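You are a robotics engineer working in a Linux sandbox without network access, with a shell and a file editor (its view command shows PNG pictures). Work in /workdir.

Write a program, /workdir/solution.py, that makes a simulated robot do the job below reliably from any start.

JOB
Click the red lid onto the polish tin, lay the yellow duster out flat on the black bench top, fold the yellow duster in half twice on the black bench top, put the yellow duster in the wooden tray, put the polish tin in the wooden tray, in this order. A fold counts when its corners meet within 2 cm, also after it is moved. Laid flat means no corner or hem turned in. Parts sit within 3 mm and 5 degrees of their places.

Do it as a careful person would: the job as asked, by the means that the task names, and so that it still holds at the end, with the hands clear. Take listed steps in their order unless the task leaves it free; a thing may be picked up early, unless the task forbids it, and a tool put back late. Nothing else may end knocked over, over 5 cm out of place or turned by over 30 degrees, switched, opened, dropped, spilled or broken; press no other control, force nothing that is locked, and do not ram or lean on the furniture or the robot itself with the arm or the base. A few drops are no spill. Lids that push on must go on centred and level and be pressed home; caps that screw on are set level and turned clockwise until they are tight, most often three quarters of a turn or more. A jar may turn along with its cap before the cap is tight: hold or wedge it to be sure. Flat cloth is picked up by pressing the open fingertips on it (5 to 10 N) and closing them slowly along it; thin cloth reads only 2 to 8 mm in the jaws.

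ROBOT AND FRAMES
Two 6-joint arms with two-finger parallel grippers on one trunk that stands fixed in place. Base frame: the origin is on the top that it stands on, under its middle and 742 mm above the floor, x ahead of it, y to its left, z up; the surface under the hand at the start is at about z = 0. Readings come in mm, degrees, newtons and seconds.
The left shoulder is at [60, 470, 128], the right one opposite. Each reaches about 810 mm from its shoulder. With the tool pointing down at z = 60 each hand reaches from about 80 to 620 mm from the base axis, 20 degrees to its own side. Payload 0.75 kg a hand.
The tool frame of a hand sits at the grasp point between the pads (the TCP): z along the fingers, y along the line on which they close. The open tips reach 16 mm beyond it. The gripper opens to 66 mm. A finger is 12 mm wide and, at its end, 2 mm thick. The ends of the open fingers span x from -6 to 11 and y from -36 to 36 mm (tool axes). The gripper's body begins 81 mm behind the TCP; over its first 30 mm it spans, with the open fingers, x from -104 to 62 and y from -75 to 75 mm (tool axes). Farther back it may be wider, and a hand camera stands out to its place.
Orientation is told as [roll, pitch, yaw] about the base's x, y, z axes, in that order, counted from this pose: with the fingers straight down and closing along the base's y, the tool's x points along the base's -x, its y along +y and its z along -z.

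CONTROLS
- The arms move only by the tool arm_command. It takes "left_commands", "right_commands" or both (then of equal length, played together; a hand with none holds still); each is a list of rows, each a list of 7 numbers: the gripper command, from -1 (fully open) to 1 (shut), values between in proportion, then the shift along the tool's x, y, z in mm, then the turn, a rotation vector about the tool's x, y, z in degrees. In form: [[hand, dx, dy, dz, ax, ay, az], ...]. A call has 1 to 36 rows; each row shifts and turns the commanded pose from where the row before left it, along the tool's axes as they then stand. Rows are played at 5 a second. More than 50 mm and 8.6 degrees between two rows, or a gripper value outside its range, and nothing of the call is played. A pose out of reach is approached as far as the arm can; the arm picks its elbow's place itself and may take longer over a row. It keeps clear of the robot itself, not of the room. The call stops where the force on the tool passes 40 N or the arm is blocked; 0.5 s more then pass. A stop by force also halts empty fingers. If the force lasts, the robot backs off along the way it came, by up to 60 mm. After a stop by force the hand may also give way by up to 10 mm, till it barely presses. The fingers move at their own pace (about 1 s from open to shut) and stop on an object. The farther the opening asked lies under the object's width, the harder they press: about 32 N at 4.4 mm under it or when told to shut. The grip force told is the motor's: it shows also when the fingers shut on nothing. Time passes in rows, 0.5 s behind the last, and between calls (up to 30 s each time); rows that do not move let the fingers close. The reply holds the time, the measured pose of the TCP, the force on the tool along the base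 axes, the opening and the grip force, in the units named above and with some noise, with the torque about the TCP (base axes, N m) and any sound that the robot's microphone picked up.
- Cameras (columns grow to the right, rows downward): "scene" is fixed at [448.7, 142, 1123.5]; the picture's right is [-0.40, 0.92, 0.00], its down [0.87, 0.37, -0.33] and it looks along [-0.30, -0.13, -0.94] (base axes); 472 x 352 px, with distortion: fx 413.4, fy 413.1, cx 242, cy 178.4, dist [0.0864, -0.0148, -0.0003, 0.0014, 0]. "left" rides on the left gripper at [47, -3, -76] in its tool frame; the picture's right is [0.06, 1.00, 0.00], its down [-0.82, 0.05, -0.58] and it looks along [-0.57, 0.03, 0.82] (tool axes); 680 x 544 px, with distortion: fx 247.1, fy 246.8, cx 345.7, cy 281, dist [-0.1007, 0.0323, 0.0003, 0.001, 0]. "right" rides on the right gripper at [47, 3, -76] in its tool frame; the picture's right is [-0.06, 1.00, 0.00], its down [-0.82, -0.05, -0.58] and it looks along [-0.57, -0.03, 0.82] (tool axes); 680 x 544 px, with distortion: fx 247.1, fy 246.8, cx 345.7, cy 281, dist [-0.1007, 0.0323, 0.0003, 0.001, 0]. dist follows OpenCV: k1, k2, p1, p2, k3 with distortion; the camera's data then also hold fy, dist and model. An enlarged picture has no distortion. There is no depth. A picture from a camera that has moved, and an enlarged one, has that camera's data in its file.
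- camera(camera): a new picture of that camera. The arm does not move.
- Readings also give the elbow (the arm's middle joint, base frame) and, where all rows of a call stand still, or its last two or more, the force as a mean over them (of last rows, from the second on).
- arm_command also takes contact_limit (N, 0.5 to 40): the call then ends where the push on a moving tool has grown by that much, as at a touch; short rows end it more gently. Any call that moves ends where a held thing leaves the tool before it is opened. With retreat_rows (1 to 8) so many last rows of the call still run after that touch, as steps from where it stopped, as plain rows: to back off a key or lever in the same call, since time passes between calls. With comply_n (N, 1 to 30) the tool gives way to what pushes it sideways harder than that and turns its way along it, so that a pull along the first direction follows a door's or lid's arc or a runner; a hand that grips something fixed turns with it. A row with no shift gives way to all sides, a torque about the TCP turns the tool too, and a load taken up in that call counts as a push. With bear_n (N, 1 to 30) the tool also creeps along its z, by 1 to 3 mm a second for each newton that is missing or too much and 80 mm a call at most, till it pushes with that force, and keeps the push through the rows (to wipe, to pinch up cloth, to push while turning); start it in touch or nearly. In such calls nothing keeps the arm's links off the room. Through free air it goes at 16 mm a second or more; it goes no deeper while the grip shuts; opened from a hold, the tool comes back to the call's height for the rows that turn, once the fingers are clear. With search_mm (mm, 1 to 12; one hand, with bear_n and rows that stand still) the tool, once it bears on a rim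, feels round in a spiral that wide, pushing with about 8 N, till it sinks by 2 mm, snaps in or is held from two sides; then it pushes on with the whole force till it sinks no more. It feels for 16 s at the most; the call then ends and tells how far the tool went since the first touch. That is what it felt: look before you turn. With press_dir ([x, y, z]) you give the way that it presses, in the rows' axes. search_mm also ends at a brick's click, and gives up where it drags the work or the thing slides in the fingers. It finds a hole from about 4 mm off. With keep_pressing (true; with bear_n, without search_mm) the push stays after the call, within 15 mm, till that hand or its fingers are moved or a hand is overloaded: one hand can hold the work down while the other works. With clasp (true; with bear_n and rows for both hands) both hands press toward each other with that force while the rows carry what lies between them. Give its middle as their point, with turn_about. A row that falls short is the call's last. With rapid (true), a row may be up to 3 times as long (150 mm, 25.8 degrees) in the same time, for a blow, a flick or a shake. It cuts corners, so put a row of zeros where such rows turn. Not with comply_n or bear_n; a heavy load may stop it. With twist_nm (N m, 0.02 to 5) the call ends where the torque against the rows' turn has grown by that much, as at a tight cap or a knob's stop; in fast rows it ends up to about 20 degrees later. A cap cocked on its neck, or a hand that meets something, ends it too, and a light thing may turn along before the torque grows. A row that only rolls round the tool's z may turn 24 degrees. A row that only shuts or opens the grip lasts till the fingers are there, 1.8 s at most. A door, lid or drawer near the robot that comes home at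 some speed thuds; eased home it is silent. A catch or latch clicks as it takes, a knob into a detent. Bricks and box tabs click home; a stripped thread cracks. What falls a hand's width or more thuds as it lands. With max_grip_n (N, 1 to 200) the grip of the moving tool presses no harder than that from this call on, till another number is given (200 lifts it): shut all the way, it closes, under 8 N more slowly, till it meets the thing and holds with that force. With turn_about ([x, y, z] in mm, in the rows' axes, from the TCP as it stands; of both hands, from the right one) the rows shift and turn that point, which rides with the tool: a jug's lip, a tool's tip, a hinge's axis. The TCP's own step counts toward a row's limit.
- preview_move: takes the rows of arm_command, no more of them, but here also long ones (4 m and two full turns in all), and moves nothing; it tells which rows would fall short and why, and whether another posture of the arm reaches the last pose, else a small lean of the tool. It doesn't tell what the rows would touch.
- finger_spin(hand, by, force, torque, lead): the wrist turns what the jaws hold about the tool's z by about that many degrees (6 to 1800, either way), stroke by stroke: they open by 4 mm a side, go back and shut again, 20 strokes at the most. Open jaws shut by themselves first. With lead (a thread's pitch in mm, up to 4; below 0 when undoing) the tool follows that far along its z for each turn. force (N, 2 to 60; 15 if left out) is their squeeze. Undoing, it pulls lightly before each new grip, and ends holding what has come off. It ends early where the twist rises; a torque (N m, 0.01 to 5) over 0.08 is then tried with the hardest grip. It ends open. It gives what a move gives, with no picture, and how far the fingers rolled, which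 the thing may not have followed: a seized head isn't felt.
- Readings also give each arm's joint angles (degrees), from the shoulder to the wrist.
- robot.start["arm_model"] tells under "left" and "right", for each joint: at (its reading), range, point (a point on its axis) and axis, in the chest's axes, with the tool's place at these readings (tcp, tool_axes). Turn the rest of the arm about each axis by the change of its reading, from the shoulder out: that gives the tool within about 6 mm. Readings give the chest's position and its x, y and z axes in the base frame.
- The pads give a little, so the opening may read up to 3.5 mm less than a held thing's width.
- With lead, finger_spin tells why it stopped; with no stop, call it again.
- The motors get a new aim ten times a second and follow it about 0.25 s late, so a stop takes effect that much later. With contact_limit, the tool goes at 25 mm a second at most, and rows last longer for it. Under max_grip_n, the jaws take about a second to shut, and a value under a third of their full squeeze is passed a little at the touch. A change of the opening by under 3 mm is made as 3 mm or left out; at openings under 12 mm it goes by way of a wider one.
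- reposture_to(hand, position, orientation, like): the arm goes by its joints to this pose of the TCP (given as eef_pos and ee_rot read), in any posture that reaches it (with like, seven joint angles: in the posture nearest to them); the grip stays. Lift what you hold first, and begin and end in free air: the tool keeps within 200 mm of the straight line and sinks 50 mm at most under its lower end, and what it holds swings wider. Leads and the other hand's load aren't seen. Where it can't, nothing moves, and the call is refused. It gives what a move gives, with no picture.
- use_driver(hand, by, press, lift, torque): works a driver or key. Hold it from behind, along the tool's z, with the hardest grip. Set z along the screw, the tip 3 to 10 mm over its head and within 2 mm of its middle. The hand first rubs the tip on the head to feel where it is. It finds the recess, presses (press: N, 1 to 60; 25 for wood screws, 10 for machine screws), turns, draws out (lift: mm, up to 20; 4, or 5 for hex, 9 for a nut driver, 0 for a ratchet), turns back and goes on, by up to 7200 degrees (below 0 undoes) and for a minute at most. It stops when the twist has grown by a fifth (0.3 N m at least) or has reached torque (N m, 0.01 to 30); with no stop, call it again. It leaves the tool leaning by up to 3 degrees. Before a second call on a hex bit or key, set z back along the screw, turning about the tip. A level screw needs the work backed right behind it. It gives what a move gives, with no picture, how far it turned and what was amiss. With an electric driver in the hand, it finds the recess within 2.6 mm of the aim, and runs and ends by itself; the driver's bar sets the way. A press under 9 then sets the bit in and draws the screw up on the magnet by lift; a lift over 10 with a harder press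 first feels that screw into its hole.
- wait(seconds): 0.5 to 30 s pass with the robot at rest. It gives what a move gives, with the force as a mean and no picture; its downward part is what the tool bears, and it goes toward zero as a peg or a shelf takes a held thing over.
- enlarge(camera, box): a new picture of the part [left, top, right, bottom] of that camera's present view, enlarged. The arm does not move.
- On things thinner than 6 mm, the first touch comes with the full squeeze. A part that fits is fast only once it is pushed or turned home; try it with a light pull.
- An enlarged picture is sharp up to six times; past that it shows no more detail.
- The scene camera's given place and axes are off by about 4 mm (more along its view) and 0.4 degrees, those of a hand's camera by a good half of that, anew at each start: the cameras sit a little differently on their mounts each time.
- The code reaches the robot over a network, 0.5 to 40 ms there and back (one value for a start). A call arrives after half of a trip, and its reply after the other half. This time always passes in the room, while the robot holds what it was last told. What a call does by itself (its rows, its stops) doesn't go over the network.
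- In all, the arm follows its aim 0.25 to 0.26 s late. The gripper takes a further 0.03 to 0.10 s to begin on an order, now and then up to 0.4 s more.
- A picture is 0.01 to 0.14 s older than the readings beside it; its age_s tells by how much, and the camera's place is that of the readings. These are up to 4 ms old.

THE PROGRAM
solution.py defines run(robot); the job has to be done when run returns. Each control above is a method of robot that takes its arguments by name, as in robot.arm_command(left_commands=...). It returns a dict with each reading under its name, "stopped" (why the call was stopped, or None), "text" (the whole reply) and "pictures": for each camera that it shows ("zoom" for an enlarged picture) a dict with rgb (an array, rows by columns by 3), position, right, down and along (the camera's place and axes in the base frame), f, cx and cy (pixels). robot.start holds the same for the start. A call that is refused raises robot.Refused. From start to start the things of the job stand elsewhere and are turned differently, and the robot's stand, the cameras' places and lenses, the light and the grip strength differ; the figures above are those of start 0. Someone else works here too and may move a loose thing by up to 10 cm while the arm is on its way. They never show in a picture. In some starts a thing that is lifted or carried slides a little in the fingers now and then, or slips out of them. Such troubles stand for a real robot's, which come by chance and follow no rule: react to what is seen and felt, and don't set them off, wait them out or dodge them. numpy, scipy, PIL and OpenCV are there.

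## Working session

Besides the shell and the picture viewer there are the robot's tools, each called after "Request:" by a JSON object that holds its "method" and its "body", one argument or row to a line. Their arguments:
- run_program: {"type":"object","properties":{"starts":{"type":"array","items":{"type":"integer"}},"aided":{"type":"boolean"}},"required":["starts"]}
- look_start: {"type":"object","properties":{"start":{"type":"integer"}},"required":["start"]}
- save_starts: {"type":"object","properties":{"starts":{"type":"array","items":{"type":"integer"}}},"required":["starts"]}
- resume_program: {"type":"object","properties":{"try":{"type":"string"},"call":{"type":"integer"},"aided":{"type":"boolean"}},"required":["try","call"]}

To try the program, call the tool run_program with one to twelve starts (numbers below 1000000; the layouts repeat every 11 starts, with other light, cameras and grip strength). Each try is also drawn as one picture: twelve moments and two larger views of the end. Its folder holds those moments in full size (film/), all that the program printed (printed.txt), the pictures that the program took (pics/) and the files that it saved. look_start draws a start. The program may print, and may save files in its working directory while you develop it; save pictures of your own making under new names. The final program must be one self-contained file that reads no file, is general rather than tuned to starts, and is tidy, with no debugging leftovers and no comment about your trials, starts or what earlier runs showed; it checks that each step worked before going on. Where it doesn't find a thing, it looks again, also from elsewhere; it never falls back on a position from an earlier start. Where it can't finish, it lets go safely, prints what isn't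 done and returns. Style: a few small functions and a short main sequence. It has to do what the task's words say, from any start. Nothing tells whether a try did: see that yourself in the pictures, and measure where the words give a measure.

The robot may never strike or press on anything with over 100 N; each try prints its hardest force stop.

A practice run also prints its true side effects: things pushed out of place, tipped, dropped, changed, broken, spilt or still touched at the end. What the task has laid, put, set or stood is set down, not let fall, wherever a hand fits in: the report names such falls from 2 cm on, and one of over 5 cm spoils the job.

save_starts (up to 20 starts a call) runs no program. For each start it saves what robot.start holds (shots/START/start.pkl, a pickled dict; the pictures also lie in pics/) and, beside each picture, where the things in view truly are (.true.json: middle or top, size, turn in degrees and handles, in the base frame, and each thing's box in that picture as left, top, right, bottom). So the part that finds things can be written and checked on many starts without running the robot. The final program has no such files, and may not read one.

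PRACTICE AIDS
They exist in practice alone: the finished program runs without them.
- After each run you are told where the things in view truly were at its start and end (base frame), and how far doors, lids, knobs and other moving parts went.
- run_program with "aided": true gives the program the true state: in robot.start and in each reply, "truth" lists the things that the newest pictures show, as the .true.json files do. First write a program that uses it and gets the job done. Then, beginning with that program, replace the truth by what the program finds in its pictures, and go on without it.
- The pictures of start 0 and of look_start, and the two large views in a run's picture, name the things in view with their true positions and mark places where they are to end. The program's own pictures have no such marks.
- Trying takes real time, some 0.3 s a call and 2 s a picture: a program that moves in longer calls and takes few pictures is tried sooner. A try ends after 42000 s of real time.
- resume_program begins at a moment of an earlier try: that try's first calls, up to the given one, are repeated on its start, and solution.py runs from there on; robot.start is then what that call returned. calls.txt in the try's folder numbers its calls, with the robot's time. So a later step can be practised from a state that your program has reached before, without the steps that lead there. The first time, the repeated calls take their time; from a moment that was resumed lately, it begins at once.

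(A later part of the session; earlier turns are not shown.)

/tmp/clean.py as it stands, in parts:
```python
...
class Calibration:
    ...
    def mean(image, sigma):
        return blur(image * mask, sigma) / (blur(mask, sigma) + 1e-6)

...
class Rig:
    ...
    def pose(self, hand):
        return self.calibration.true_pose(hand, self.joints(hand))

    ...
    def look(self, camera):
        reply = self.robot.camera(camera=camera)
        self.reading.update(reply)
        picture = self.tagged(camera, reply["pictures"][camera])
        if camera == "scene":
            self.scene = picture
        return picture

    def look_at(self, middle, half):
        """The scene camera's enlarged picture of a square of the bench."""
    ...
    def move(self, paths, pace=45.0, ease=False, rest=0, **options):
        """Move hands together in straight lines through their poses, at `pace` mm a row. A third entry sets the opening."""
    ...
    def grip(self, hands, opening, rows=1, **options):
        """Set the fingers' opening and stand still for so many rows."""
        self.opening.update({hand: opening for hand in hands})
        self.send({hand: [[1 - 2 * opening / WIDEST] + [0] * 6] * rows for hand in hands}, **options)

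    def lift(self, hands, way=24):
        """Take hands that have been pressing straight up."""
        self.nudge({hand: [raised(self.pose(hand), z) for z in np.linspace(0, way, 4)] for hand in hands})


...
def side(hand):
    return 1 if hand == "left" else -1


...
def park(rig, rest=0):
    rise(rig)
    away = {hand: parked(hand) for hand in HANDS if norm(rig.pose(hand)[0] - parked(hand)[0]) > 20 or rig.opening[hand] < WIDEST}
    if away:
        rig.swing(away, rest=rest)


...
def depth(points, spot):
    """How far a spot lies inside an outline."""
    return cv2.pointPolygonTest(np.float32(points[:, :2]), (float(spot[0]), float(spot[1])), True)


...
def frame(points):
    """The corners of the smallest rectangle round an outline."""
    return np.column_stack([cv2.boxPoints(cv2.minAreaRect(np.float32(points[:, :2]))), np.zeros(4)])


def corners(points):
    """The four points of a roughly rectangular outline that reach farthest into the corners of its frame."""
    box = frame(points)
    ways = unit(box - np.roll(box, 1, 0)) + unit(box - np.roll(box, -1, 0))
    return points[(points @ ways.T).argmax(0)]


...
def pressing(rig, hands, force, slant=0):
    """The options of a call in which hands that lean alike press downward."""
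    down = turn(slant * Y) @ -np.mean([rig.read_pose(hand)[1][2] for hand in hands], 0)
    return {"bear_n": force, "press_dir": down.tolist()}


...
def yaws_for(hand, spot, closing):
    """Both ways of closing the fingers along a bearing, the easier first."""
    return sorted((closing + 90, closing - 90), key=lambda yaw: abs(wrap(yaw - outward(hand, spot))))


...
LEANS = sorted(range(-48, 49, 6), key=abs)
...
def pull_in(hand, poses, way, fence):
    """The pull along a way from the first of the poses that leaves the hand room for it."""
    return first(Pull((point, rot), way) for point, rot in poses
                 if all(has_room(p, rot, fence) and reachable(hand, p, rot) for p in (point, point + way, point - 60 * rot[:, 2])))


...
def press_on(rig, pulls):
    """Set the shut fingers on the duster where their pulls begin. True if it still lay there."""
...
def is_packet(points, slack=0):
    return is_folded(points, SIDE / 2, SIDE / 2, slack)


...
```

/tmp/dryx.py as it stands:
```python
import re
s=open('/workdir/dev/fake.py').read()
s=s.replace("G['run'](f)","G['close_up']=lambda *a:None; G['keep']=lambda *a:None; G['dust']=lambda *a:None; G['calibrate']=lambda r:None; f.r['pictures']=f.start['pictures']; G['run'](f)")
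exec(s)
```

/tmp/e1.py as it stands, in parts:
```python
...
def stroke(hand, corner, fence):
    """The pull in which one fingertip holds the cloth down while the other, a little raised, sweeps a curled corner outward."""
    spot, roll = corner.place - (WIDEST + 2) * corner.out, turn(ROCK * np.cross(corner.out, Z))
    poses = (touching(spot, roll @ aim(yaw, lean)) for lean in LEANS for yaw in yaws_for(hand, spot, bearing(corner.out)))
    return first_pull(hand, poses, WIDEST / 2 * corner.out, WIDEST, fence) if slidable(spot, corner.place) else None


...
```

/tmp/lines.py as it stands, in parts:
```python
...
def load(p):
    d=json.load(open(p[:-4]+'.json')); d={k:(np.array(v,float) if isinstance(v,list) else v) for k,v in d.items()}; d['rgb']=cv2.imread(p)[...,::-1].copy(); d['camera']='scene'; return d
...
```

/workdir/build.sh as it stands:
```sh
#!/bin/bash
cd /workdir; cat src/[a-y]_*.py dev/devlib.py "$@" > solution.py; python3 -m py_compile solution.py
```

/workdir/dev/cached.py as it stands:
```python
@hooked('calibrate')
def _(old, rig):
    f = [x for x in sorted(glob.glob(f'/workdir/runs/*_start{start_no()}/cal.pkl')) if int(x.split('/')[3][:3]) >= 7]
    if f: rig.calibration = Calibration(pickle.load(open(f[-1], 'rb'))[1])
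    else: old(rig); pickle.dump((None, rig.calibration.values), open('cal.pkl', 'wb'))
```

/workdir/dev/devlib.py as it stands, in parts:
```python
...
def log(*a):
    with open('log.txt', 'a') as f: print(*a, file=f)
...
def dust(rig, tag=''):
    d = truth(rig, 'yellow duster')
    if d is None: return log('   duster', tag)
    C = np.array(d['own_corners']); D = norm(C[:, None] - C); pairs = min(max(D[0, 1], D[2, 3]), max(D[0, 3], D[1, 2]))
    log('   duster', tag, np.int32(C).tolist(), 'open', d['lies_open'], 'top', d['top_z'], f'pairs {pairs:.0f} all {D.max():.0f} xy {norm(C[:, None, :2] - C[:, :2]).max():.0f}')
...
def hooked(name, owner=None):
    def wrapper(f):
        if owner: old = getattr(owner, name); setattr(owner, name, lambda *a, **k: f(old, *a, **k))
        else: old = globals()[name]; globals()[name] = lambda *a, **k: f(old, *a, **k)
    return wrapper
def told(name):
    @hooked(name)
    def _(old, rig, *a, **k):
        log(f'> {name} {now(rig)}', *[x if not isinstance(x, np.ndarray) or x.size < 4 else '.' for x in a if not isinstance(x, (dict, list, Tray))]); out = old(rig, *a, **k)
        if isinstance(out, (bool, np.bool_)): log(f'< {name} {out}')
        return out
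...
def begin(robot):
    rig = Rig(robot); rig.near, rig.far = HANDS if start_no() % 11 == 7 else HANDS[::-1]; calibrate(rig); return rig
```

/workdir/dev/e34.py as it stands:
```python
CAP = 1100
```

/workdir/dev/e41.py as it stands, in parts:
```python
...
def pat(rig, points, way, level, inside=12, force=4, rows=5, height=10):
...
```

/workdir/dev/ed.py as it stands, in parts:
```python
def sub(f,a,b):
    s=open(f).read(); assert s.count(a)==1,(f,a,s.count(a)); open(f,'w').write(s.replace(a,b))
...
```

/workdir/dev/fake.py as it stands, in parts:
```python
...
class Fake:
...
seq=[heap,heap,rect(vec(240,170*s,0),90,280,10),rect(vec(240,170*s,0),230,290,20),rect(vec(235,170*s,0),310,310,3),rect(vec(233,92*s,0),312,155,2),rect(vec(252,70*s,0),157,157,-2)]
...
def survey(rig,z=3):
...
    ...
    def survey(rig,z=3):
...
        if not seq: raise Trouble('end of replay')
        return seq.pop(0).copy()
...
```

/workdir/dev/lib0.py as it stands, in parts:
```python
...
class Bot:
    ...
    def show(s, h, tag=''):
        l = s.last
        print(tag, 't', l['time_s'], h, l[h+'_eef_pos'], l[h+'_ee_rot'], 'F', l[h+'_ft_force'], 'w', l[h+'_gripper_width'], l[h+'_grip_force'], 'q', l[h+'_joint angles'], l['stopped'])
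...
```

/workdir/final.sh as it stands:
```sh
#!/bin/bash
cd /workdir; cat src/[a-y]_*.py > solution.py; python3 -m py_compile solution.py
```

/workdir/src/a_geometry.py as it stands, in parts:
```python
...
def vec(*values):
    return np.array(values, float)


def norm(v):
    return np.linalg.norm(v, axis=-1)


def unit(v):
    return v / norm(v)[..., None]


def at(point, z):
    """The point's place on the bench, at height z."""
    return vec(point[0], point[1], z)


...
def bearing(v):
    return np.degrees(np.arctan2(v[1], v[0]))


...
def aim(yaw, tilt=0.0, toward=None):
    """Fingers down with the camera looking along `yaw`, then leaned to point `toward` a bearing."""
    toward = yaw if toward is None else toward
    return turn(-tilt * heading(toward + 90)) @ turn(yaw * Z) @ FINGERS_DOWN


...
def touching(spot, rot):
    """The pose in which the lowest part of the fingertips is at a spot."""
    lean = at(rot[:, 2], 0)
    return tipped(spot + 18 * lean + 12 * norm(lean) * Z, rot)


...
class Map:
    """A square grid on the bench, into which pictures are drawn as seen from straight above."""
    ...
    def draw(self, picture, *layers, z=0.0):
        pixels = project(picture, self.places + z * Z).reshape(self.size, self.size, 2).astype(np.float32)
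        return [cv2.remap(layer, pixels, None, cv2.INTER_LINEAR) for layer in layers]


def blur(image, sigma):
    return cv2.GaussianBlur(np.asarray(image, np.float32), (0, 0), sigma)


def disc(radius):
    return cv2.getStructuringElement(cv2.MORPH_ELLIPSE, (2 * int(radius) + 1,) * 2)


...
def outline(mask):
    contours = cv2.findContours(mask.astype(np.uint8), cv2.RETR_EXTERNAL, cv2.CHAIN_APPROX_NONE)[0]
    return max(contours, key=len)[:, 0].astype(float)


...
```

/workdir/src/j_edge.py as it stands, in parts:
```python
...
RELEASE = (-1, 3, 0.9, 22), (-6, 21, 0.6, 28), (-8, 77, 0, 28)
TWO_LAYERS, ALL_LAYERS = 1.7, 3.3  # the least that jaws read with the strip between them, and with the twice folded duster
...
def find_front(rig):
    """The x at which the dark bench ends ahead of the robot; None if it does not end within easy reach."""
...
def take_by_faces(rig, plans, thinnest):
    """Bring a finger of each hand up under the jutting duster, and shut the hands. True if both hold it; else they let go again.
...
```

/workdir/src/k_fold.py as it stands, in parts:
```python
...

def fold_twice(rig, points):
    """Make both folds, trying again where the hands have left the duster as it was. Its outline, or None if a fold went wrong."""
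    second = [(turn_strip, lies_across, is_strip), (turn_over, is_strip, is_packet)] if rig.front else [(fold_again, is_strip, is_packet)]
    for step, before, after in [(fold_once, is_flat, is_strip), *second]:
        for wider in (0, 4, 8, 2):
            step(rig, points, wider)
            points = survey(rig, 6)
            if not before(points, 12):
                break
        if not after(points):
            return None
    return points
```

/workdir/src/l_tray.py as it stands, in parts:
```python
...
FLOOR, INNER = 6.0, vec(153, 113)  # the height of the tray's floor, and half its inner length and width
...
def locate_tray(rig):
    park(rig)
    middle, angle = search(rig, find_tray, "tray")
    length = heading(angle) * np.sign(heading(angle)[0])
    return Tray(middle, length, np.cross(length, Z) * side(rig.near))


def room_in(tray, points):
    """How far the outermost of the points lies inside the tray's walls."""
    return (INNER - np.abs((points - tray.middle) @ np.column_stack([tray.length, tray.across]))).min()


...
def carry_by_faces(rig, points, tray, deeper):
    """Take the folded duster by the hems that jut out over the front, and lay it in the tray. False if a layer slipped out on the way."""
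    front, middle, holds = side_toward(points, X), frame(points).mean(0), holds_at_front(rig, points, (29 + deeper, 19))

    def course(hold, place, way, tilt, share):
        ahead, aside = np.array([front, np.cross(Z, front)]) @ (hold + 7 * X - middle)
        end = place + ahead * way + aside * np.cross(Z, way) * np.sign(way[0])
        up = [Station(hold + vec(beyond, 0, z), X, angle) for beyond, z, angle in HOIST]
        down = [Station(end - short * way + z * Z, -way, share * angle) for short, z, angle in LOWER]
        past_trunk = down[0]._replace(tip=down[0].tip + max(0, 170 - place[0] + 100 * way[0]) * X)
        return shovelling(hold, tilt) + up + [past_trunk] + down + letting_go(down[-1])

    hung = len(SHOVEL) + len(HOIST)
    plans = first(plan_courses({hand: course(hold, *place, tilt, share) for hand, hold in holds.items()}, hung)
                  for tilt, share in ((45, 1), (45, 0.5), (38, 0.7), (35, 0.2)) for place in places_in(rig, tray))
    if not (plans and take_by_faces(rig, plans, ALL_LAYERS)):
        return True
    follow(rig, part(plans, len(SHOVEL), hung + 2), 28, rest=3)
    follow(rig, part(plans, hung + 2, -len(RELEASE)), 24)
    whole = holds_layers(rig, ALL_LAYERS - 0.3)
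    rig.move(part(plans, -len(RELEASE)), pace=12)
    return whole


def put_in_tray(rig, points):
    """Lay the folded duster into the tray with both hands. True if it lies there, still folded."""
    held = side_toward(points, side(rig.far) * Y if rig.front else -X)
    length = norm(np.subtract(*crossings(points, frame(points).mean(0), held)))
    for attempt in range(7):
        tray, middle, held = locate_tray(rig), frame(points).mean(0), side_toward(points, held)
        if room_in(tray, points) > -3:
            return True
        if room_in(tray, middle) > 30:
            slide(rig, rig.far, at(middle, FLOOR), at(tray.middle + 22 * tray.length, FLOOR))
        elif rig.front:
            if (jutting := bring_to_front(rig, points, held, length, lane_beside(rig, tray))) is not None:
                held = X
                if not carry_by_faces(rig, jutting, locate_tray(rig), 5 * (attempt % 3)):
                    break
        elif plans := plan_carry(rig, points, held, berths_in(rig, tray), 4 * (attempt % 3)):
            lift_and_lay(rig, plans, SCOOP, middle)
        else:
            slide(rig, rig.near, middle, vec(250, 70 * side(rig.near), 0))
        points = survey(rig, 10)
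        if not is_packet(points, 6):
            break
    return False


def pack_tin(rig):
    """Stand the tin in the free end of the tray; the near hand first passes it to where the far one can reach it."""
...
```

View /workdir/v/z2.png

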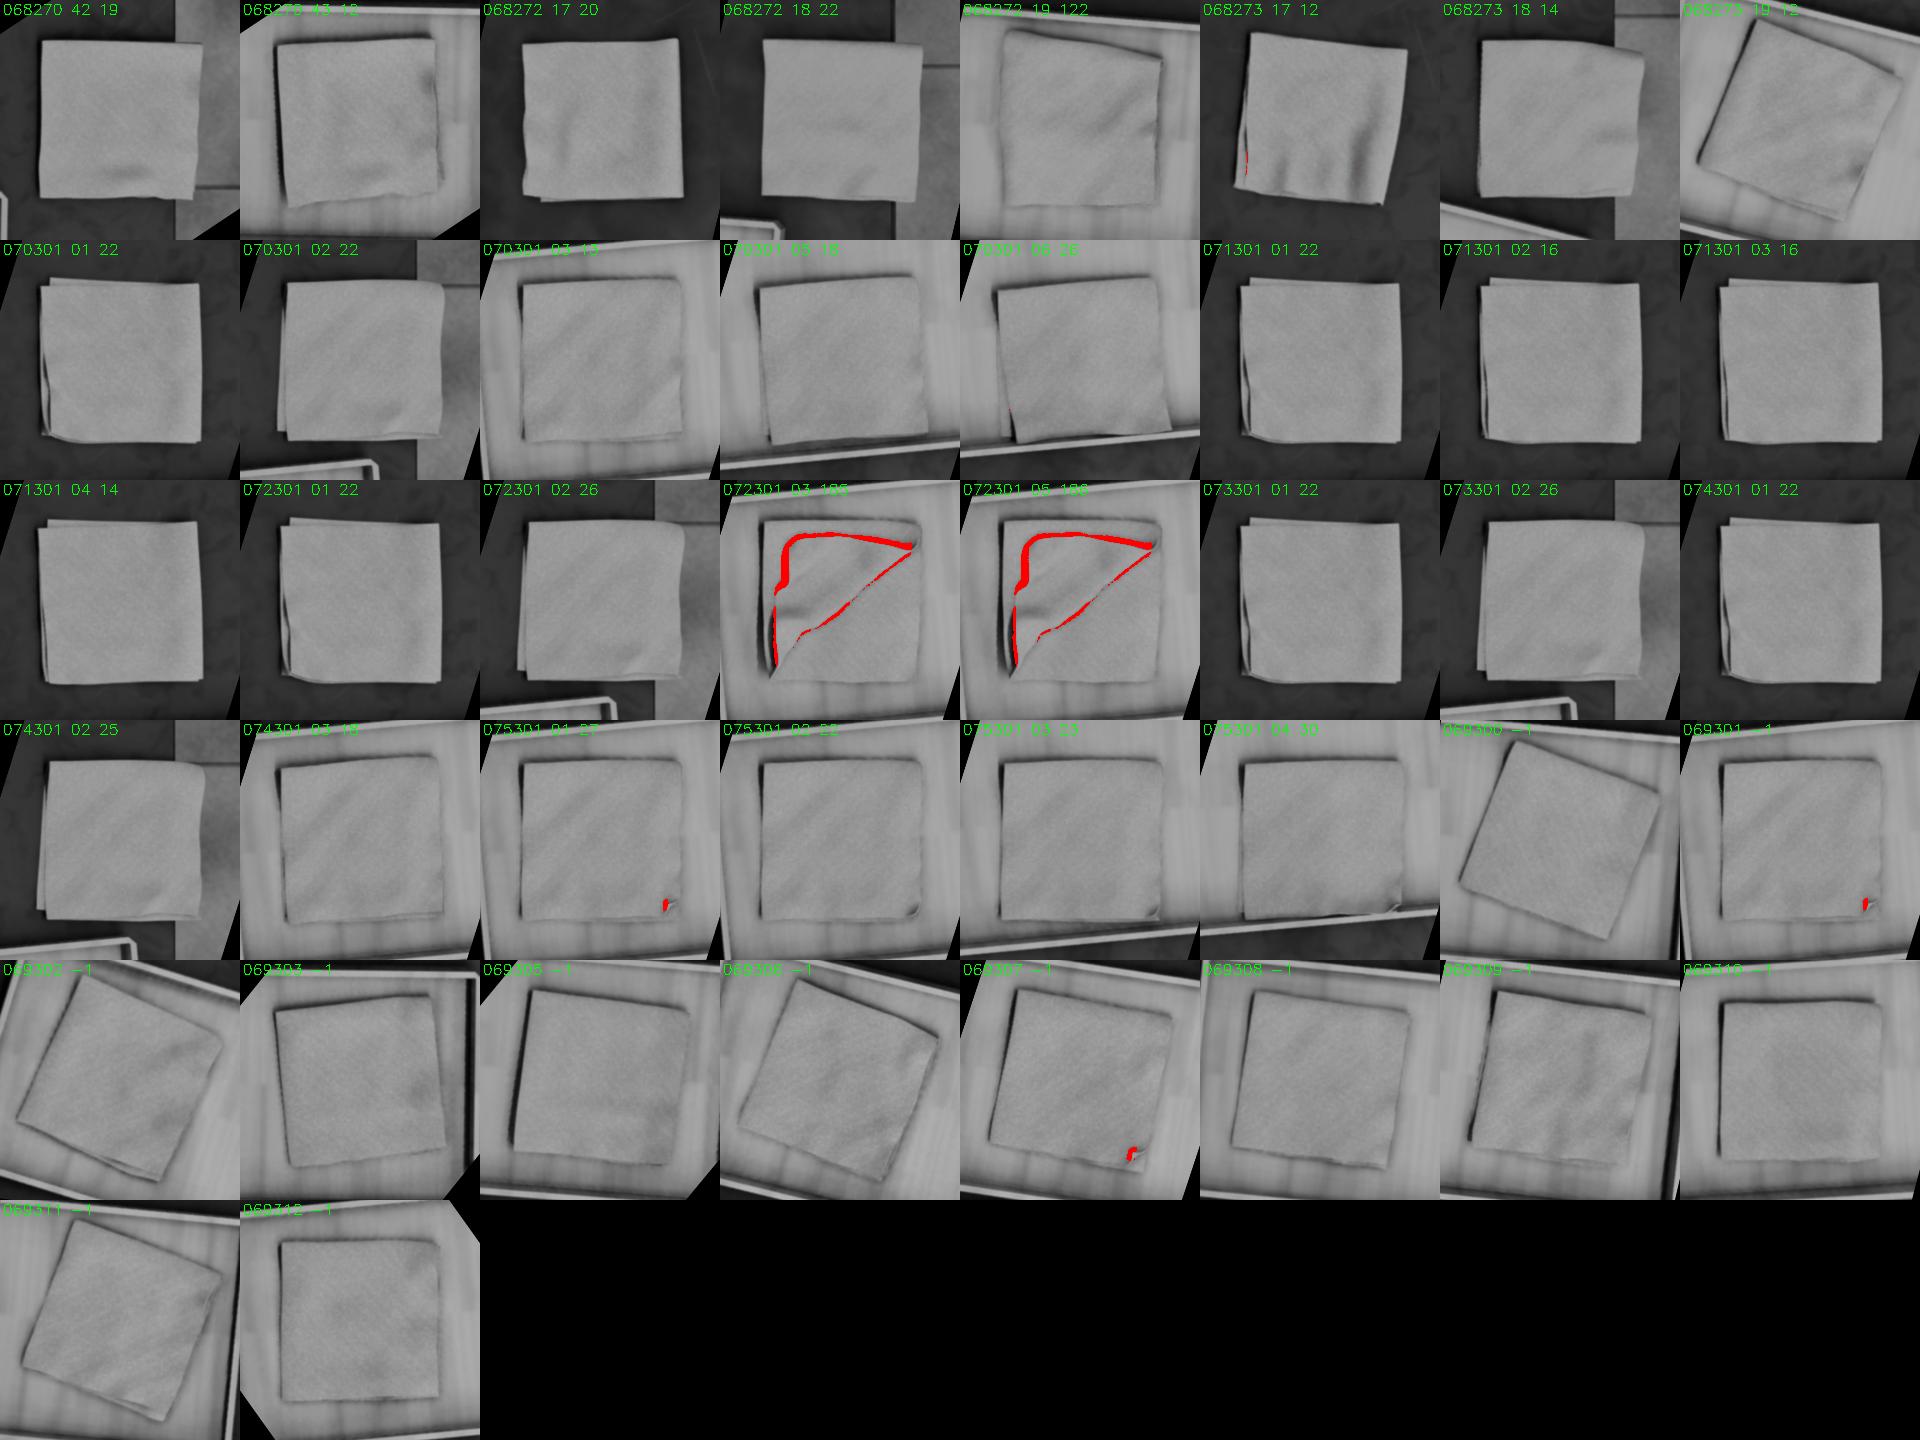

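```bash
cd /workdir; cat dev/ed.py; cat > /tmp/edit.py <<'E'
import sys; sys.path.insert(0,'dev')
from ed import *
sub('k_fold', '''def fold_twice(rig, points):
''', '''def pat(rig, points, along, level):
    """Skim outward over the four corners with the shut fingers and press them together, as the upper ones tend to curl up. The outline then.

    Where the duster is folded at the bench's front, they lie `along` from its middle and on the far hand's side; else just opposite.
    """
    quad = corners(points)
    tip = quad[(quad @ (along + side(rig.far) * Y) * (1 if rig.front else -1)).argmax()]
    out = unit(tip - quad.mean(0))
    spot = at(tip - 46 * out, level + 12)
    for hand in (rig.far, rig.near):
        poses = (touching(spot, aim(yaw, lean)) for lean in LEANS[:9] for yaw in yaws_for(hand, spot, bearing(out)))
        if stroke := pull_in(hand, poses, 33 * out, None):
            if press_on(rig, {hand: stroke}):
                rig.move({hand: [(stroke.pose[0] + stroke.way, stroke.pose[1])]}, pace=8)
                rig.grip([hand], 0, 5, **pressing(rig, [hand], 4))
            rig.lift([hand], 60)
            break
    return survey(rig, level + 5)


def fold_twice(rig, points):
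''')
sub('k_fold', '''        if not after(points):
            return None
    return points''', '''        if not after(points):
            return None
    return pat(rig, points, -X, 0)''')
sub('l_tray', '''"""Take the folded duster by the hems that jut out over the front, and lay it in the tray. False if a layer slipped out on the way."""''',
 '''"""Take the folded duster by the hems that jut out over the front, and lay it in the tray. The way they face; None if a layer slipped out."""''')
sub('l_tray', '''    if not (plans and take_by_faces(rig, plans, ALL_LAYERS)):
        return True
''', '''    if not (plans and take_by_faces(rig, plans, ALL_LAYERS)):
        return front
''')
sub('l_tray', '''    return whole
''', '''    return unit(at(plans[rig.far][-len(RELEASE) - 1][0] - plans[rig.far][hung + 1][0], 0)) if whole else None
''')
sub('l_tray', '''def put_in_tray(rig, points):
''', '''def lies_smooth(rig, points):
    """Whether no corner or hem is turned back on the folded duster in the tray, where it would cast a shadow well inside the outline."""
    grid = Map(frame(points).mean(0), 120, 1)
    picture = rig.look_at(grid.places.mean((0, 1)), 145)
    shade, = grid.draw(picture, blur(picture["rgb"][..., :2].sum(2), 1.0), z=FLOOR + 4)
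    shadows = grid.places[shade < 0.85 * cv2.morphologyEx(shade, cv2.MORPH_CLOSE, disc(5))]
    insides = vec(*(depth(points, spot) for spot in shadows))
    at_corner = norm(shadows[:, None] - corners(points)).min(1) < 38
    return (insides > 25).sum() < 100 and (insides[at_corner] > 12).sum() < 12


def put_in_tray(rig, points):
''')
sub('l_tray', '''        if room_in(tray, points) > -3:
            return True
''', '''        if room_in(tray, points) > -3:
            return lies_smooth(rig, points) and is_packet(pat(rig, points, held, FLOOR), 6)
''')
sub('l_tray', '''                held = X
                if not carry_by_faces(rig, jutting, locate_tray(rig), 5 * (attempt % 3)):
                    break
''', '''                held = carry_by_faces(rig, jutting, locate_tray(rig), 5 * (attempt % 3))
                if held is None:
                    break
''')
E
python3 /tmp/edit.py; sed -n 92,128p src/l_tray.py
```

```text
def sub(f,a,b):
    s=open(f).read(); assert s.count(a)==1,(f,a,s.count(a)); open(f,'w').write(s.replace(a,b))
def cut(f,a,b,new):
    s=open(f).read(); i=s.index(a); j=s.index(b,i) if b else len(s); open(f,'w').write(s[:i]+new+s[j:])
    follow(rig, part(plans, len(SHOVEL), hung + 2), 28, rest=3)
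    follow(rig, part(plans, hung + 2, -len(RELEASE)), 24)
    whole = holds_layers(rig, ALL_LAYERS - 0.3)
    rig.move(part(plans, -len(RELEASE)), pace=12)
    return whole


def put_in_tray(rig, points):
    """Lay the folded duster into the tray with both hands. True if it lies there, still folded."""
    held = side_toward(points, side(rig.far) * Y if rig.front else -X)
    length = norm(np.subtract(*crossings(points, frame(points).mean(0), held)))
    for attempt in range(7):
        tray, middle, held = locate_tray(rig), frame(points).mean(0), side_toward(points, held)
        if room_in(tray, points) > -3:
            return True
        if room_in(tray, middle) > 30:
            slide(rig, rig.far, at(middle, FLOOR), at(tray.middle + 22 * tray.length, FLOOR))
        elif rig.front:
            if (jutting := bring_to_front(rig, points, held, length, lane_beside(rig, tray))) is not None:
                held = X
                if not carry_by_faces(rig, jutting, locate_tray(rig), 5 * (attempt % 3)):
                    break
        elif plans := plan_carry(rig, points, held, berths_in(rig, tray), 4 * (attempt % 3)):
            lift_and_lay(rig, plans, SCOOP, middle)
        else:
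            slide(rig, rig.near, middle, vec(250, 70 * side(rig.near), 0))
        points = survey(rig, 10)
        if not is_packet(points, 6):
            break
    return False


def pack_tin(rig):
    """Stand the tin in the free end of the tray; the near hand first passes it to where the far one can reach it."""
    for _ in range(8):
        tray, tin, points = locate_tray(rig), find_tin(rig), survey(rig, 10)
        if room_in(tray, tin) > 22:Traceback (most recent call last):
  File "/tmp/edit.py", line 3, in <module>
    sub('k_fold', '''def fold_twice(rig, points):
    ~~~^^^^^^^^^^^^^^^^^^^^^^^^^^^^^^^^^^^^^^^^^^
    ''', '''def pat(rig, points, along, level):
    ^^^^^^^^^^^^^^^^^^^^^^^^^^^^^^^^^^^^^^^^^^^
    ...<19 lines>...
    def fold_twice(rig, points):
    ^^^^^^^^^^^^^^^^^^^^^^^^^^^^
    ''')
    ^^^^
  File "/workdir/dev/ed.py", line 2, in sub
    s=open(f).read(); assert s.count(a)==1,(f,a,s.count(a)); open(f,'w').write(s.replace(a,b))
      ~~~~^^^
FileNotFoundError: [Errno 2] No such file or directory: 'k_fold'
```

```bash
cd /workdir; sed -i "s/sub('k_fold'/sub('src\/k_fold.py'/; s/sub('l_tray'/sub('src\/l_tray.py'/" /tmp/edit.py; python3 /tmp/edit.py; cat > dev/e42.py <<'E'
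for name in ('pat', 'lies_smooth'): told(name)
@hooked('grip', Rig)
def _(old, rig, hands, opening, rows=1, **k):
    if k.get('bear_n') == 4 and 'truth' in rig.reading: show(rig, 'skimmed', hands); rig.look('scene'); dust(rig, 'skimmed')
    old(rig, hands, opening, rows, **k)
def run(robot):
    rig = begin(robot); log('T', time.time()); rig.front = find_front(rig)
    points = survey(rig, 6); points = pat(rig, points, -X, 0); put_in_tray(rig, points); pack_tin(rig); park(rig)
    log('T', time.time())
E
./build.sh dev/full.py dev/cached.py dev/e42.py; SEQ="[rect(vec(196,-75,0),157,157,-2),rect(vec(196,-75,0),157,157,-2),rect(vec(352,-55,0),157,157,0),rect(tray.middle,157,157,0)]" python3 /tmp/dryx.py 4 2>&1 | tail -22 | cut -c1-200
```

```text
  File "/tmp/dryx.py", line 4, in <module>
    exec(s)
    ~~~~^^^
  File "<string>", line 57, in <module>
  File "/workdir/solution.py", line 1999, in run
    points = survey(rig, 6); points = pat(rig, points, -X, 0); put_in_tray(rig, points); pack_tin(rig); park(rig)
                                                                                         ~~~~~~~~^^^^^
  File "/workdir/solution.py", line 1823, in pack_tin
    move_tin(rig, rig.near, tin, vec(260, 25 * side(rig.near), 0), 12)
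    ~~~~~~~~^^^^^^^^^^^^^^^^^^^^^^^^^^^^^^^^^^^^^^^^^^^^^^^^^^^^^^^^^^
  File "/workdir/solution.py", line 1891, in <lambda>
    else: old = globals()[name]; globals()[name] = lambda *a, **k: f(old, *a, **k)
                                                                   ~^^^^^^^^^^^^^^
  File "/workdir/solution.py", line 1896, in _
    log(f'> {name} {now(rig)}', *[x if not isinstance(x, np.ndarray) or x.size < 4 else '.' for x in a if not isinstance(x, (dict, list, Tray))]); out = old(rig, *a, **k)
                                                                                                                                                         ~~~^^^^^^^^^^^^^^
  File "/workdir/solution.py", line 815, in move_tin
    take(rig, hand, CLOSED_TIN, 16.0, place)
    ~~~~^^^^^^^^^^^^^^^^^^^^^^^^^^^^^^^^^^^^
  File "/workdir/solution.py", line 713, in take
    raise Trouble(f"the {thing.name} cannot be grasped")
<run_path>.Trouble: the closed tin cannot be grasped
```

Request:
{"method": "resume_program", "body": {
  "try": "069_start301",
  "call": 300,
  "aided": true
}}

```text
start 301: the program ran to its end; ended at 567 s after 125 calls; force stops 0; side effects: none; picture: runs/076_start301/film.png
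truly, at the start (base frame, mm): polish tin middle [314.0, -193.0, 18.0], turned 44.0 degrees; polish tin lid middle [216.0, -525.0, 7.0], turned -7.0 degrees; yellow duster middle [-140.0, -101.0, 24.0], its own corners [[-86.0, -123.0, 1.0], [-107.0, 2.0, 2.0], [-109.0, -140.0, 25.0], [-179.0, -208.0, 1.0]], 19% lying open; black bench top top [90.0, -100.0, 0.0], turned 90.0 degrees; wooden tray top [213.0, 179.0, 6.0], turned 85.0 degrees; wooden tray middle [213.0, 179.0, 14.0], turned 85.0 degrees
truly, at the end (base frame, mm): polish tin middle [325.0, 221.0, 24.0], turned 89.0 degrees; polish tin lid middle [325.0, 221.0, 39.0], turned 100.0 degrees; yellow duster middle [188.0, 184.0, 10.0], its own corners [[260.0, 256.0, 7.0], [265.0, 251.0, 18.0], [264.0, 258.0, 18.0], [264.0, 255.0, 10.0]], 26% lying open; black bench top top [90.0, -100.0, 0.0], turned 90.0 degrees; wooden tray top [213.0, 179.0, 6.0], turned 85.0 degrees; wooden tray middle [213.0, 179.0, 14.0], turned 85.0 degrees
```

```bash
cd /workdir; sed -E 's/cover=.*frame=\[[^]]*\]//' runs/076_start301/log.txt | cut -c1-250
```

```text
T 1798864613.8547466
   front 409.75
   duster LIE 1 t=441  [[110, 2, 1], [117, -2, 21], [115, 1, 22], [113, 2, 6]] open 0.27 top 22.0 pairs 6 all 22 xy 8
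> pat t=441 . [-1. -0. -0.] 0
   skimmed t=451 left tip=[118.9  -8.1   7.7] z=[-0.07, -0.07, -1.0] F=[2.4, -8.3, 0.0] w=0.0 q=[ -80.2   29.2   87.7   -7.5   59.3 -125.2] 
   duster skimmed [[110, 2, 1], [114, 5, 7], [110, 6, 5], [112, 2, 3]] open 0.27 top 15.0 pairs 5 all 8 xy 5
   duster LIE 2 t=458  [[110, 4, 1], [115, 6, 16], [111, 6, 16], [112, 3, 6]] open 0.27 top 16.0 pairs 5 all 16 xy 5
> put_in_tray t=458 .
   tray [214. 182.   0.] -4 [213.0, 179.0, 14.0]
> slide t=458 right [188.  -67.1   0. ] [355.8 -50.    0. ] -89.12763351899444
   slid, off by [-0.5  0.1 -0.2]
< slide True
   duster LIE 3 t=475  [[420, 29, -10], [430, 24, 12], [432, 29, 4], [426, 27, 0]] open 0.27 top 15.0 pairs 12 all 25 xy 12
   tray [214. 182.   0.] -4 [213.0, 179.0, 14.0]
> carry_by_faces t=475 . 0
   plan {'left': (45, -20, [39, 39], array([420.8,   1.3,  -2. ]), array([232.7, 230.5,  29. ]), 176), 'right': (45, -20, [23, 23], array([ 420.8, -109.8,   -2. ]), array([223.4, 119.7,  29. ]), 176)}
> take_by_faces t=475 3.3
   duster shut t=488 goal [[412.8, 1.3, 3.0], [412.8, -109.8, 3.0]] tips [[410.4, -1.9, 15.7], [412.1, -109.8, 11.2]] w=[4.3, 5.6] [[417, 26, 15], [425, 19, 31], [424, 25, 28], [421, 23, 23]] open 0.26 top 32.0 pairs 9 all 19 xy 11
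< take_by_faces True
   duster hang w=[4.0, 5.0] [[93, 271, 180], [89, 264, 195], [91, 270, 194], [91, 267, 187]] open 0.08 top 196.0 pairs 8 all 17 xy 8
   duster down t=497 goal [[244.7, 229.6, 23.0], [235.4, 118.9, 23.0]] tips [[239.6, 228.1, 24.0], [232.0, 117.1, 24.5]] w=[5.0, 5.0] [[247, 256, 25], [246, 249, 43], [245, 256, 40], [247, 252, 34]] open 0.24 top 45.0 pairs 10 all 19 xy 7
   duster LIE 4 t=503  [[262, 254, 7], [265, 249, 22], [266, 256, 19], [265, 254, 10]] open 0.26 top 22.0 pairs 8 all 16 xy 7
   tray [214. 182.   0.] -4 [213.0, 179.0, 14.0]
> lies_smooth t=503 .
< lies_smooth True
> pat t=503 . [ 1. -0.  0.] 6.0
   skimmed t=510 left tip=[257.3 246.   17.5] z=[-0.0, 0.0, -1.0] F=[1.6, -5.1, -0.6] w=0.0 q=[-47.9   1.2 128.8  -2.1  49.6  -1.2] 
   duster skimmed [[262, 255, 7], [266, 250, 17], [266, 256, 17], [265, 254, 10]] open 0.26 top 22.0 pairs 6 all 12 xy 6
   duster LIE 5 t=516  [[260, 256, 7], [265, 251, 18], [264, 258, 18], [264, 255, 10]] open 0.26 top 22.0 pairs 7 all 13 xy 7
< put_in_tray True
   tray [214. 182.   0.] -4 [213.0, 179.0, 14.0]
   tin t=516 [ 283.9 -541.9   38.5] [282.0, -542.0, 33.0]
   duster LIE 6 t=516  [[260, 256, 7], [265, 251, 18], [264, 258, 18], [264, 255, 10]] open 0.26 top 22.0 pairs 7 all 13 xy 7
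> move_tin t=516 right [ 283.9 -541.9   38.5] [260. -25.   0.] 12
   tray [214. 182.   0.] -4 [213.0, 179.0, 14.0]
   tin t=541 [260.5 -27.1  38.5] [259.0, -27.0, 33.0]
   duster LIE 7 t=544  [[260, 256, 7], [265, 251, 18], [264, 258, 18], [264, 255, 10]] open 0.26 top 22.0 pairs 7 all 13 xy 7
> move_tin t=544 left [260.5 -27.1  38.5] [324.9 219.4   6. ] 44
   tray [214. 182.   0.] -4 [213.0, 179.0, 14.0]
   tin t=566 [327.9 225.   38.5] [325.0, 221.0, 39.0]
   duster LIE 8 t=566  [[260, 256, 7], [265, 251, 18], [264, 258, 18], [264, 255, 10]] open 0.26 top 22.0 pairs 7 all 13 xy 7
T 1798864842.947396
```

```bash
cd /workdir; sed -i 's/spot = at(tip - 46 \* out, level + 12)/spot = at(tip - 46 * out, level + 13.5)/' src/k_fold.py; ./final.sh; ls runs/068_start271 | head -30 | tr '\n' ' '; ls runs/068_start271/film shots/7 shots/7/pics; nproc; cat src/d_setup.py
```

```text
cal.pkl calls.txt film film.png k_01lie.pkl k_01lie.png k_02lie.pkl k_02lie.png k_03lie.pkl k_03lie.png k_04lie.pkl k_04lie.png k_05hang.pkl k_05hang.png k_05lie.pkl k_05lie.png k_06lie.pkl k_06lie.png k_07lie.pkl k_07lie.png k_08lie.pkl k_08lie.png k_09lie.pkl k_09lie.png k_10lie.pkl k_10lie.png k_11hang.pkl k_11hang.png k_11lie.pkl k_11lie.png runs/068_start271/film:
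00_0s.png
01_553s.png
02_698s.png
03_778s.png
04_868s.png
05_925s.png
06_974s.png
07_1010s.png
08_1061s.png
09_1078s.png
10_1094s.png
11_1109s.png

shots/7:
pics
start.pkl

shots/7/pics:
000_left.json
000_left.png
000_left.true.json
000_right.json
000_right.png
000_right.true.json
000_scene.json
000_scene.png
000_scene.true.json
2


# ---------------------------------------------------------------- getting ready

def side(hand):
    return 1 if hand == "left" else -1


def parked(hand):
    return vec(280, 490 * side(hand), 220), aim(0), WIDEST


def rise(rig, height=130.0):
    """Bring hands that are low straight up."""
    low = {hand: [(at(point, height), rot)] for hand in HANDS for point, rot in [rig.pose(hand)] if point[2] < height - 30}
    for hand, [(point, rot)] in low.items():
        if not reachable(hand, point, rot):
            low[hand] = [(point - 50 * heading(outward(hand, point)), rot)]
    if low:
        rig.move(low)


def park(rig, rest=0):
    rise(rig)
    away = {hand: parked(hand) for hand in HANDS if norm(rig.pose(hand)[0] - parked(hand)[0]) > 20 or rig.opening[hand] < WIDEST}
    if away:
        rig.swing(away, rest=rest)


def tour(rig):
    """Pictures of the free part of the bench, from many postures and with all cameras."""
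    s = side(rig.near)
    stops = {rig.near: [(300, 320, 230, 0, 0, 0), (260, 220, 150, -70, 0, 0), (290, 80, 150, -60, 0, 0), (260, 60, 280, 0, 25, 0),
                        (210, 130, 160, 0, 45, 0), (230, 170, 170, 30, 35, 70), (240, 200, 150, 70, 0, 0), (280, 260, 200, 20, -20, 20)],
             rig.far: [(270, -60, 250, 0, 10, 0), (260, 0, 150, -60, 0, 0), (250, 20, 170, -20, 35, -50), (250, 130, 150, 0, 40, 0),
                       (250, 60, 280, 20, 35, 0), (250, 20, 150, 60, 10, 0), (290, -20, 190, 30, 30, 50)]}
    pictures = [rig.look_at(vec(x, y * s, 0), 130) for x, y in ((250, 30), (250, 250), (120, 150))]
    for hand in stops:
        for x, y, z, yaw, tilt, toward in stops[hand]:
            point = vec(x, y * s, z)
            rig.swing({hand: (point, aim(outward(hand, point) - s * yaw, tilt, outward(hand, point) - s * toward))}, rest=2)
            pictures.append(rig.look(hand))
        rig.swing({hand: parked(hand)})
    return pictures


def calibrate(rig):
    pictures = []
    for _ in range(2):
        pictures += tour(rig)
        rig.calibration, shared = fit_calibration(pictures, vec(220, 130 * side(rig.near)))
        if min(shared.values()) > 100:
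            return
    raise Trouble("the cameras do not agree on where the bench is")


def get_ready(rig):
    """The duster is worked on beside the tray: the hand on that side is the near one, the hand on the tray's side the far one."""
    park(rig, rest=2)
    tray, _ = search(rig, find_tray, "tray")
    rig.near, rig.far = HANDS if tray[1] < 0 else HANDS[::-1]
    park(rig)
    calibrate(rig)
    rig.front = find_front(rig)
```

View /workdir/runs/068_start271/film.png

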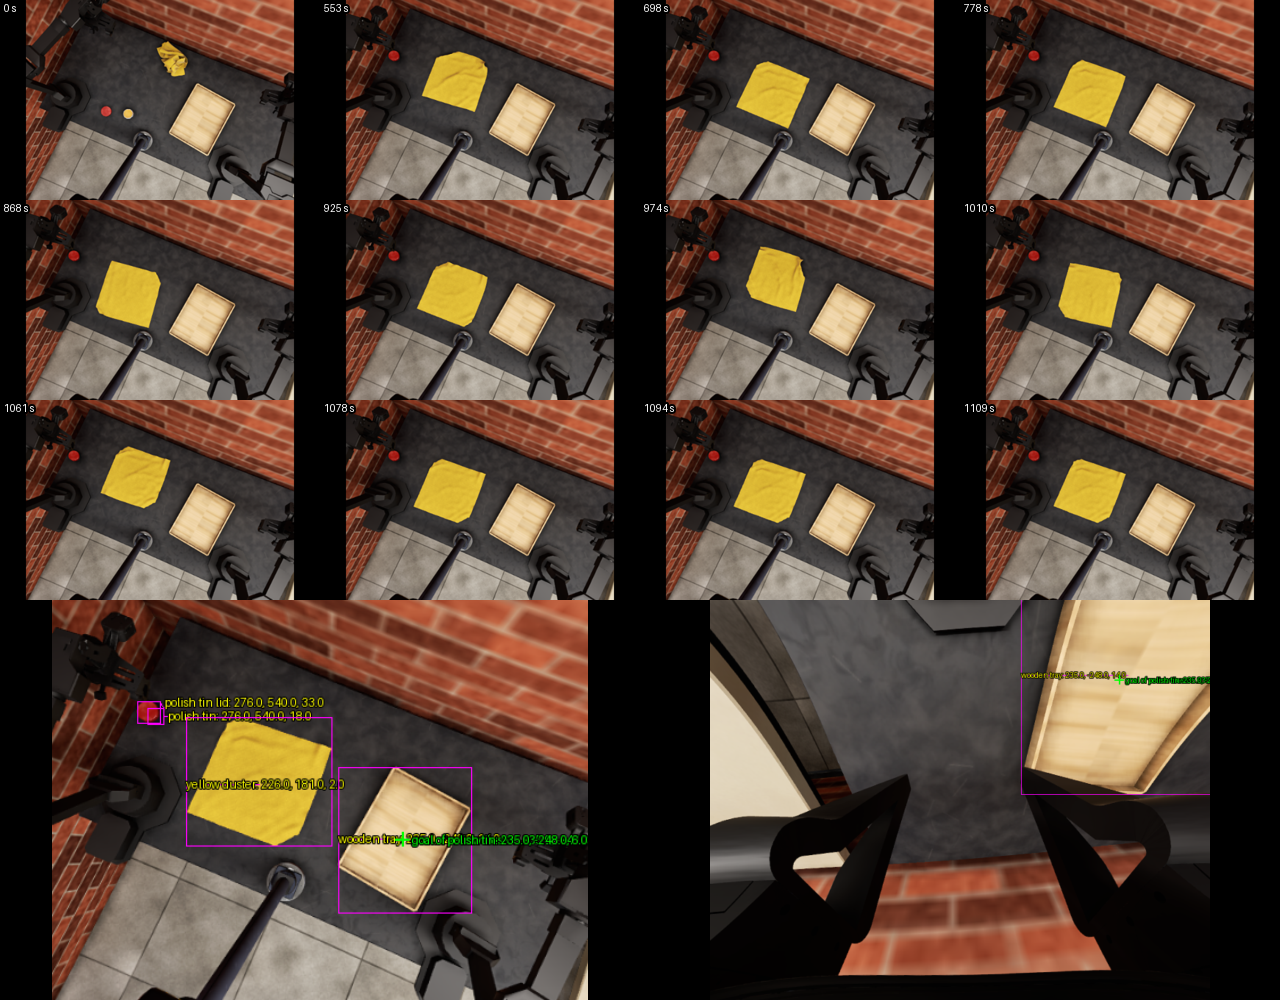

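```bash
cd /workdir; ./build.sh dev/full.py dev/e34.py; for n in 0 3 7; do timeout 250 python3 dev/fake.py $n 2>&1 | tail -1 | cut -c1-200; done; ./final.sh; python3 -m pyflakes solution.py 2>&1 | head; awk 'length>165' solution.py | wc -l; cat > /tmp/chk.py <<'E'
import runpy,pickle,numpy as np
G=runpy.run_path('/workdir/solution.py')['run'].__globals__
class R:
    def look_at(s,*a): return s.p
r=R(); out=[]
for name,pic,P,gap,C in pickle.load(open('/tmp/items.pkl','rb')):
    r.p=pic
    if not G['lies_smooth'](r,P): out.append((name,round(gap)))
print(out)
E
python3 /tmp/chk.py; rm -rf old/src_077; cp -r src old/src_077
```

```text
IndexError: pop from empty list
IndexError: pop from empty list
IndexError: pop from empty list
python3.13: No module named pyflakes
0
[('063250 21', 15), ('063250 22', 16), ('063253 25', 20), ('063253 26', 18), ('063256 32', 25), ('063258 25', 24), ('063258 26', 21), ('063261 17', 24), ('063261 18', 24), ('063261 19', 22), ('072301 03', 185), ('072301 05', 186), ('075301 01', 27), ('069301', -1), ('069307', -1)]
```

```bash
cd /workdir; sed -n 25,70p dev/fake.py | cut -c1-260
```

```text
    def camera(s,camera): return dict(s.r)
    def wait(s,seconds): s.r['time_s']+=seconds; return dict(s.r)
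    def enlarge(s,camera,box): return {'pictures':{'zoom':s.start['pictures'][camera]}}
f=Fake(int(sys.argv[1])); where={t['name']:vec(*t.get('centre',t.get('top',[0,0,0]))) for t in f.T}; s=1 if int(sys.argv[1])%11==7 else -1
G['calibrate']=lambda rig:None; Rig.PLAY=np.zeros(6)
G['undisturbed']=lambda *a:True
G['find_front']=lambda rig:None if s>0 else 407.
G['find_round']=lambda pic,thing,*a,**k:(at(where.get('polish tin lid' if thing.name=='red lid' else 'polish tin',vec(300,300*s,0)),thing.top),thing.radius)
G['lid_in_hand']=lambda rig,hand,pic,held:held
old_down=G['set_down']
def set_down(rig,hand,spot,h): old_down(rig,hand,spot,h); where['polish tin']=spot
G['set_down']=set_down
old_pack=G['pack_tin']
def rect(c,w,h,a=0):
    Q=[c+turn(a*Z)@vec(i*w/2,j*h/2,0) for i,j in((1,1),(-1,1),(-1,-1),(1,-1))]
    return evened(np.concatenate([np.linspace(Q[k-1],Q[k],120,endpoint=False) for k in range(4)]))
heap=rect(at(where['yellow duster'],0),110,200); tray=G['locate_tray'](type('R',(Rig,),{'near':'left' if s>0 else 'right'})(Fake(int(sys.argv[1]))))
seq=[heap,heap,rect(vec(240,170*s,0),90,280,10),rect(vec(240,170*s,0),230,290,20),rect(vec(235,170*s,0),310,310,3),rect(vec(233,92*s,0),312,155,2),rect(vec(252,70*s,0),157,157,-2)]
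if s<0: seq=seq[:-2]+[rect(vec(258,-171,0),157,316,1),rect(vec(274,75*s,0),312,155,0),rect(vec(196,75*s,0),157,157,-2),rect(vec(352,G['lane_beside'](type('R',(),{'front':407.,'far':'left'}),tray),0),157,157,0)]
seq+=[rect(tray.middle+35*tray.length,157,157,bearing(tray.length))]+[rect(tray.middle+78*tray.length-37*tray.across,150,150,bearing(tray.length))]*7
if os.environ.get('SEQ'): seq=eval(os.environ['SEQ'])+[seq[-1]]*9; f.thick=3.8
def survey(rig,z=3):
    park(rig,rest=2); f.thick=3.8 if len(seq)>7 else 55; log('survey',now(rig),len(seq)); return seq.pop(0)
G['survey']=survey
if len(sys.argv)>2:
    rng=np.random.default_rng(1)
    seq=[pickle.load(open(x,'rb'))[0] for d in sys.argv[2:] for x in sorted(glob.glob('/workdir/runs/'+d+'/t_*lie.pkl'))]
    def survey(rig,z=3):
        park(rig,rest=2); f.thick=rng.choice([3,3.8,3.8,3.8,3.8,1.2,6.5]); log('survey',now(rig),len(seq)); G['PATIENCE']=G['CAP']=1e9
        if not seq: raise Trouble('end of replay')
        return seq.pop(0).copy()
    G['survey']=survey
G['run'](f); print('time',round(f.r['time_s']),'calls',f.n,'left',len(seq))
```

```bash
cd /workdir; python3 - <<'E'
import sys; sys.path.insert(0,'dev')
from ed import *
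sub('dev/fake.py',"G['survey']=survey\nif len","G['survey']=survey; G['lies_smooth']=lambda *a:True; old_pat=G['pat']\ndef pat(rig,points,*a): seq.insert(0,points); log('> pat',*a); return old_pat(rig,points,*a)\nG['pat']=pat\nif len")
E
./build.sh dev/full.py dev/e34.py; for n in 0 3 6 7 9; do timeout 250 python3 dev/fake.py $n 2>&1 | tail -1 | cut -c1-200; done; ./final.sh; python3 - <<'E'
import ast,builtins,re
s=open('/workdir/solution.py').read(); t=ast.parse(s)
top=[n.name for n in t.body if isinstance(n,(ast.FunctionDef,ast.ClassDef))]+[x.id for n in t.body if isinstance(n,ast.Assign) for tg in n.targets for x in ast.walk(tg) if isinstance(x,ast.Name)]
print('unused',[n for n in top if len(re.findall(r'\b'+n+r'\b',s))<2]); print(len(s.splitlines()), 'open(' in s)
E
```

```text
time 278 calls 155 left 4
time 282 calls 155 left 4
time 283 calls 155 left 4
time 270 calls 156 left 4
time 279 calls 155 left 4
unused []
1862 False
```

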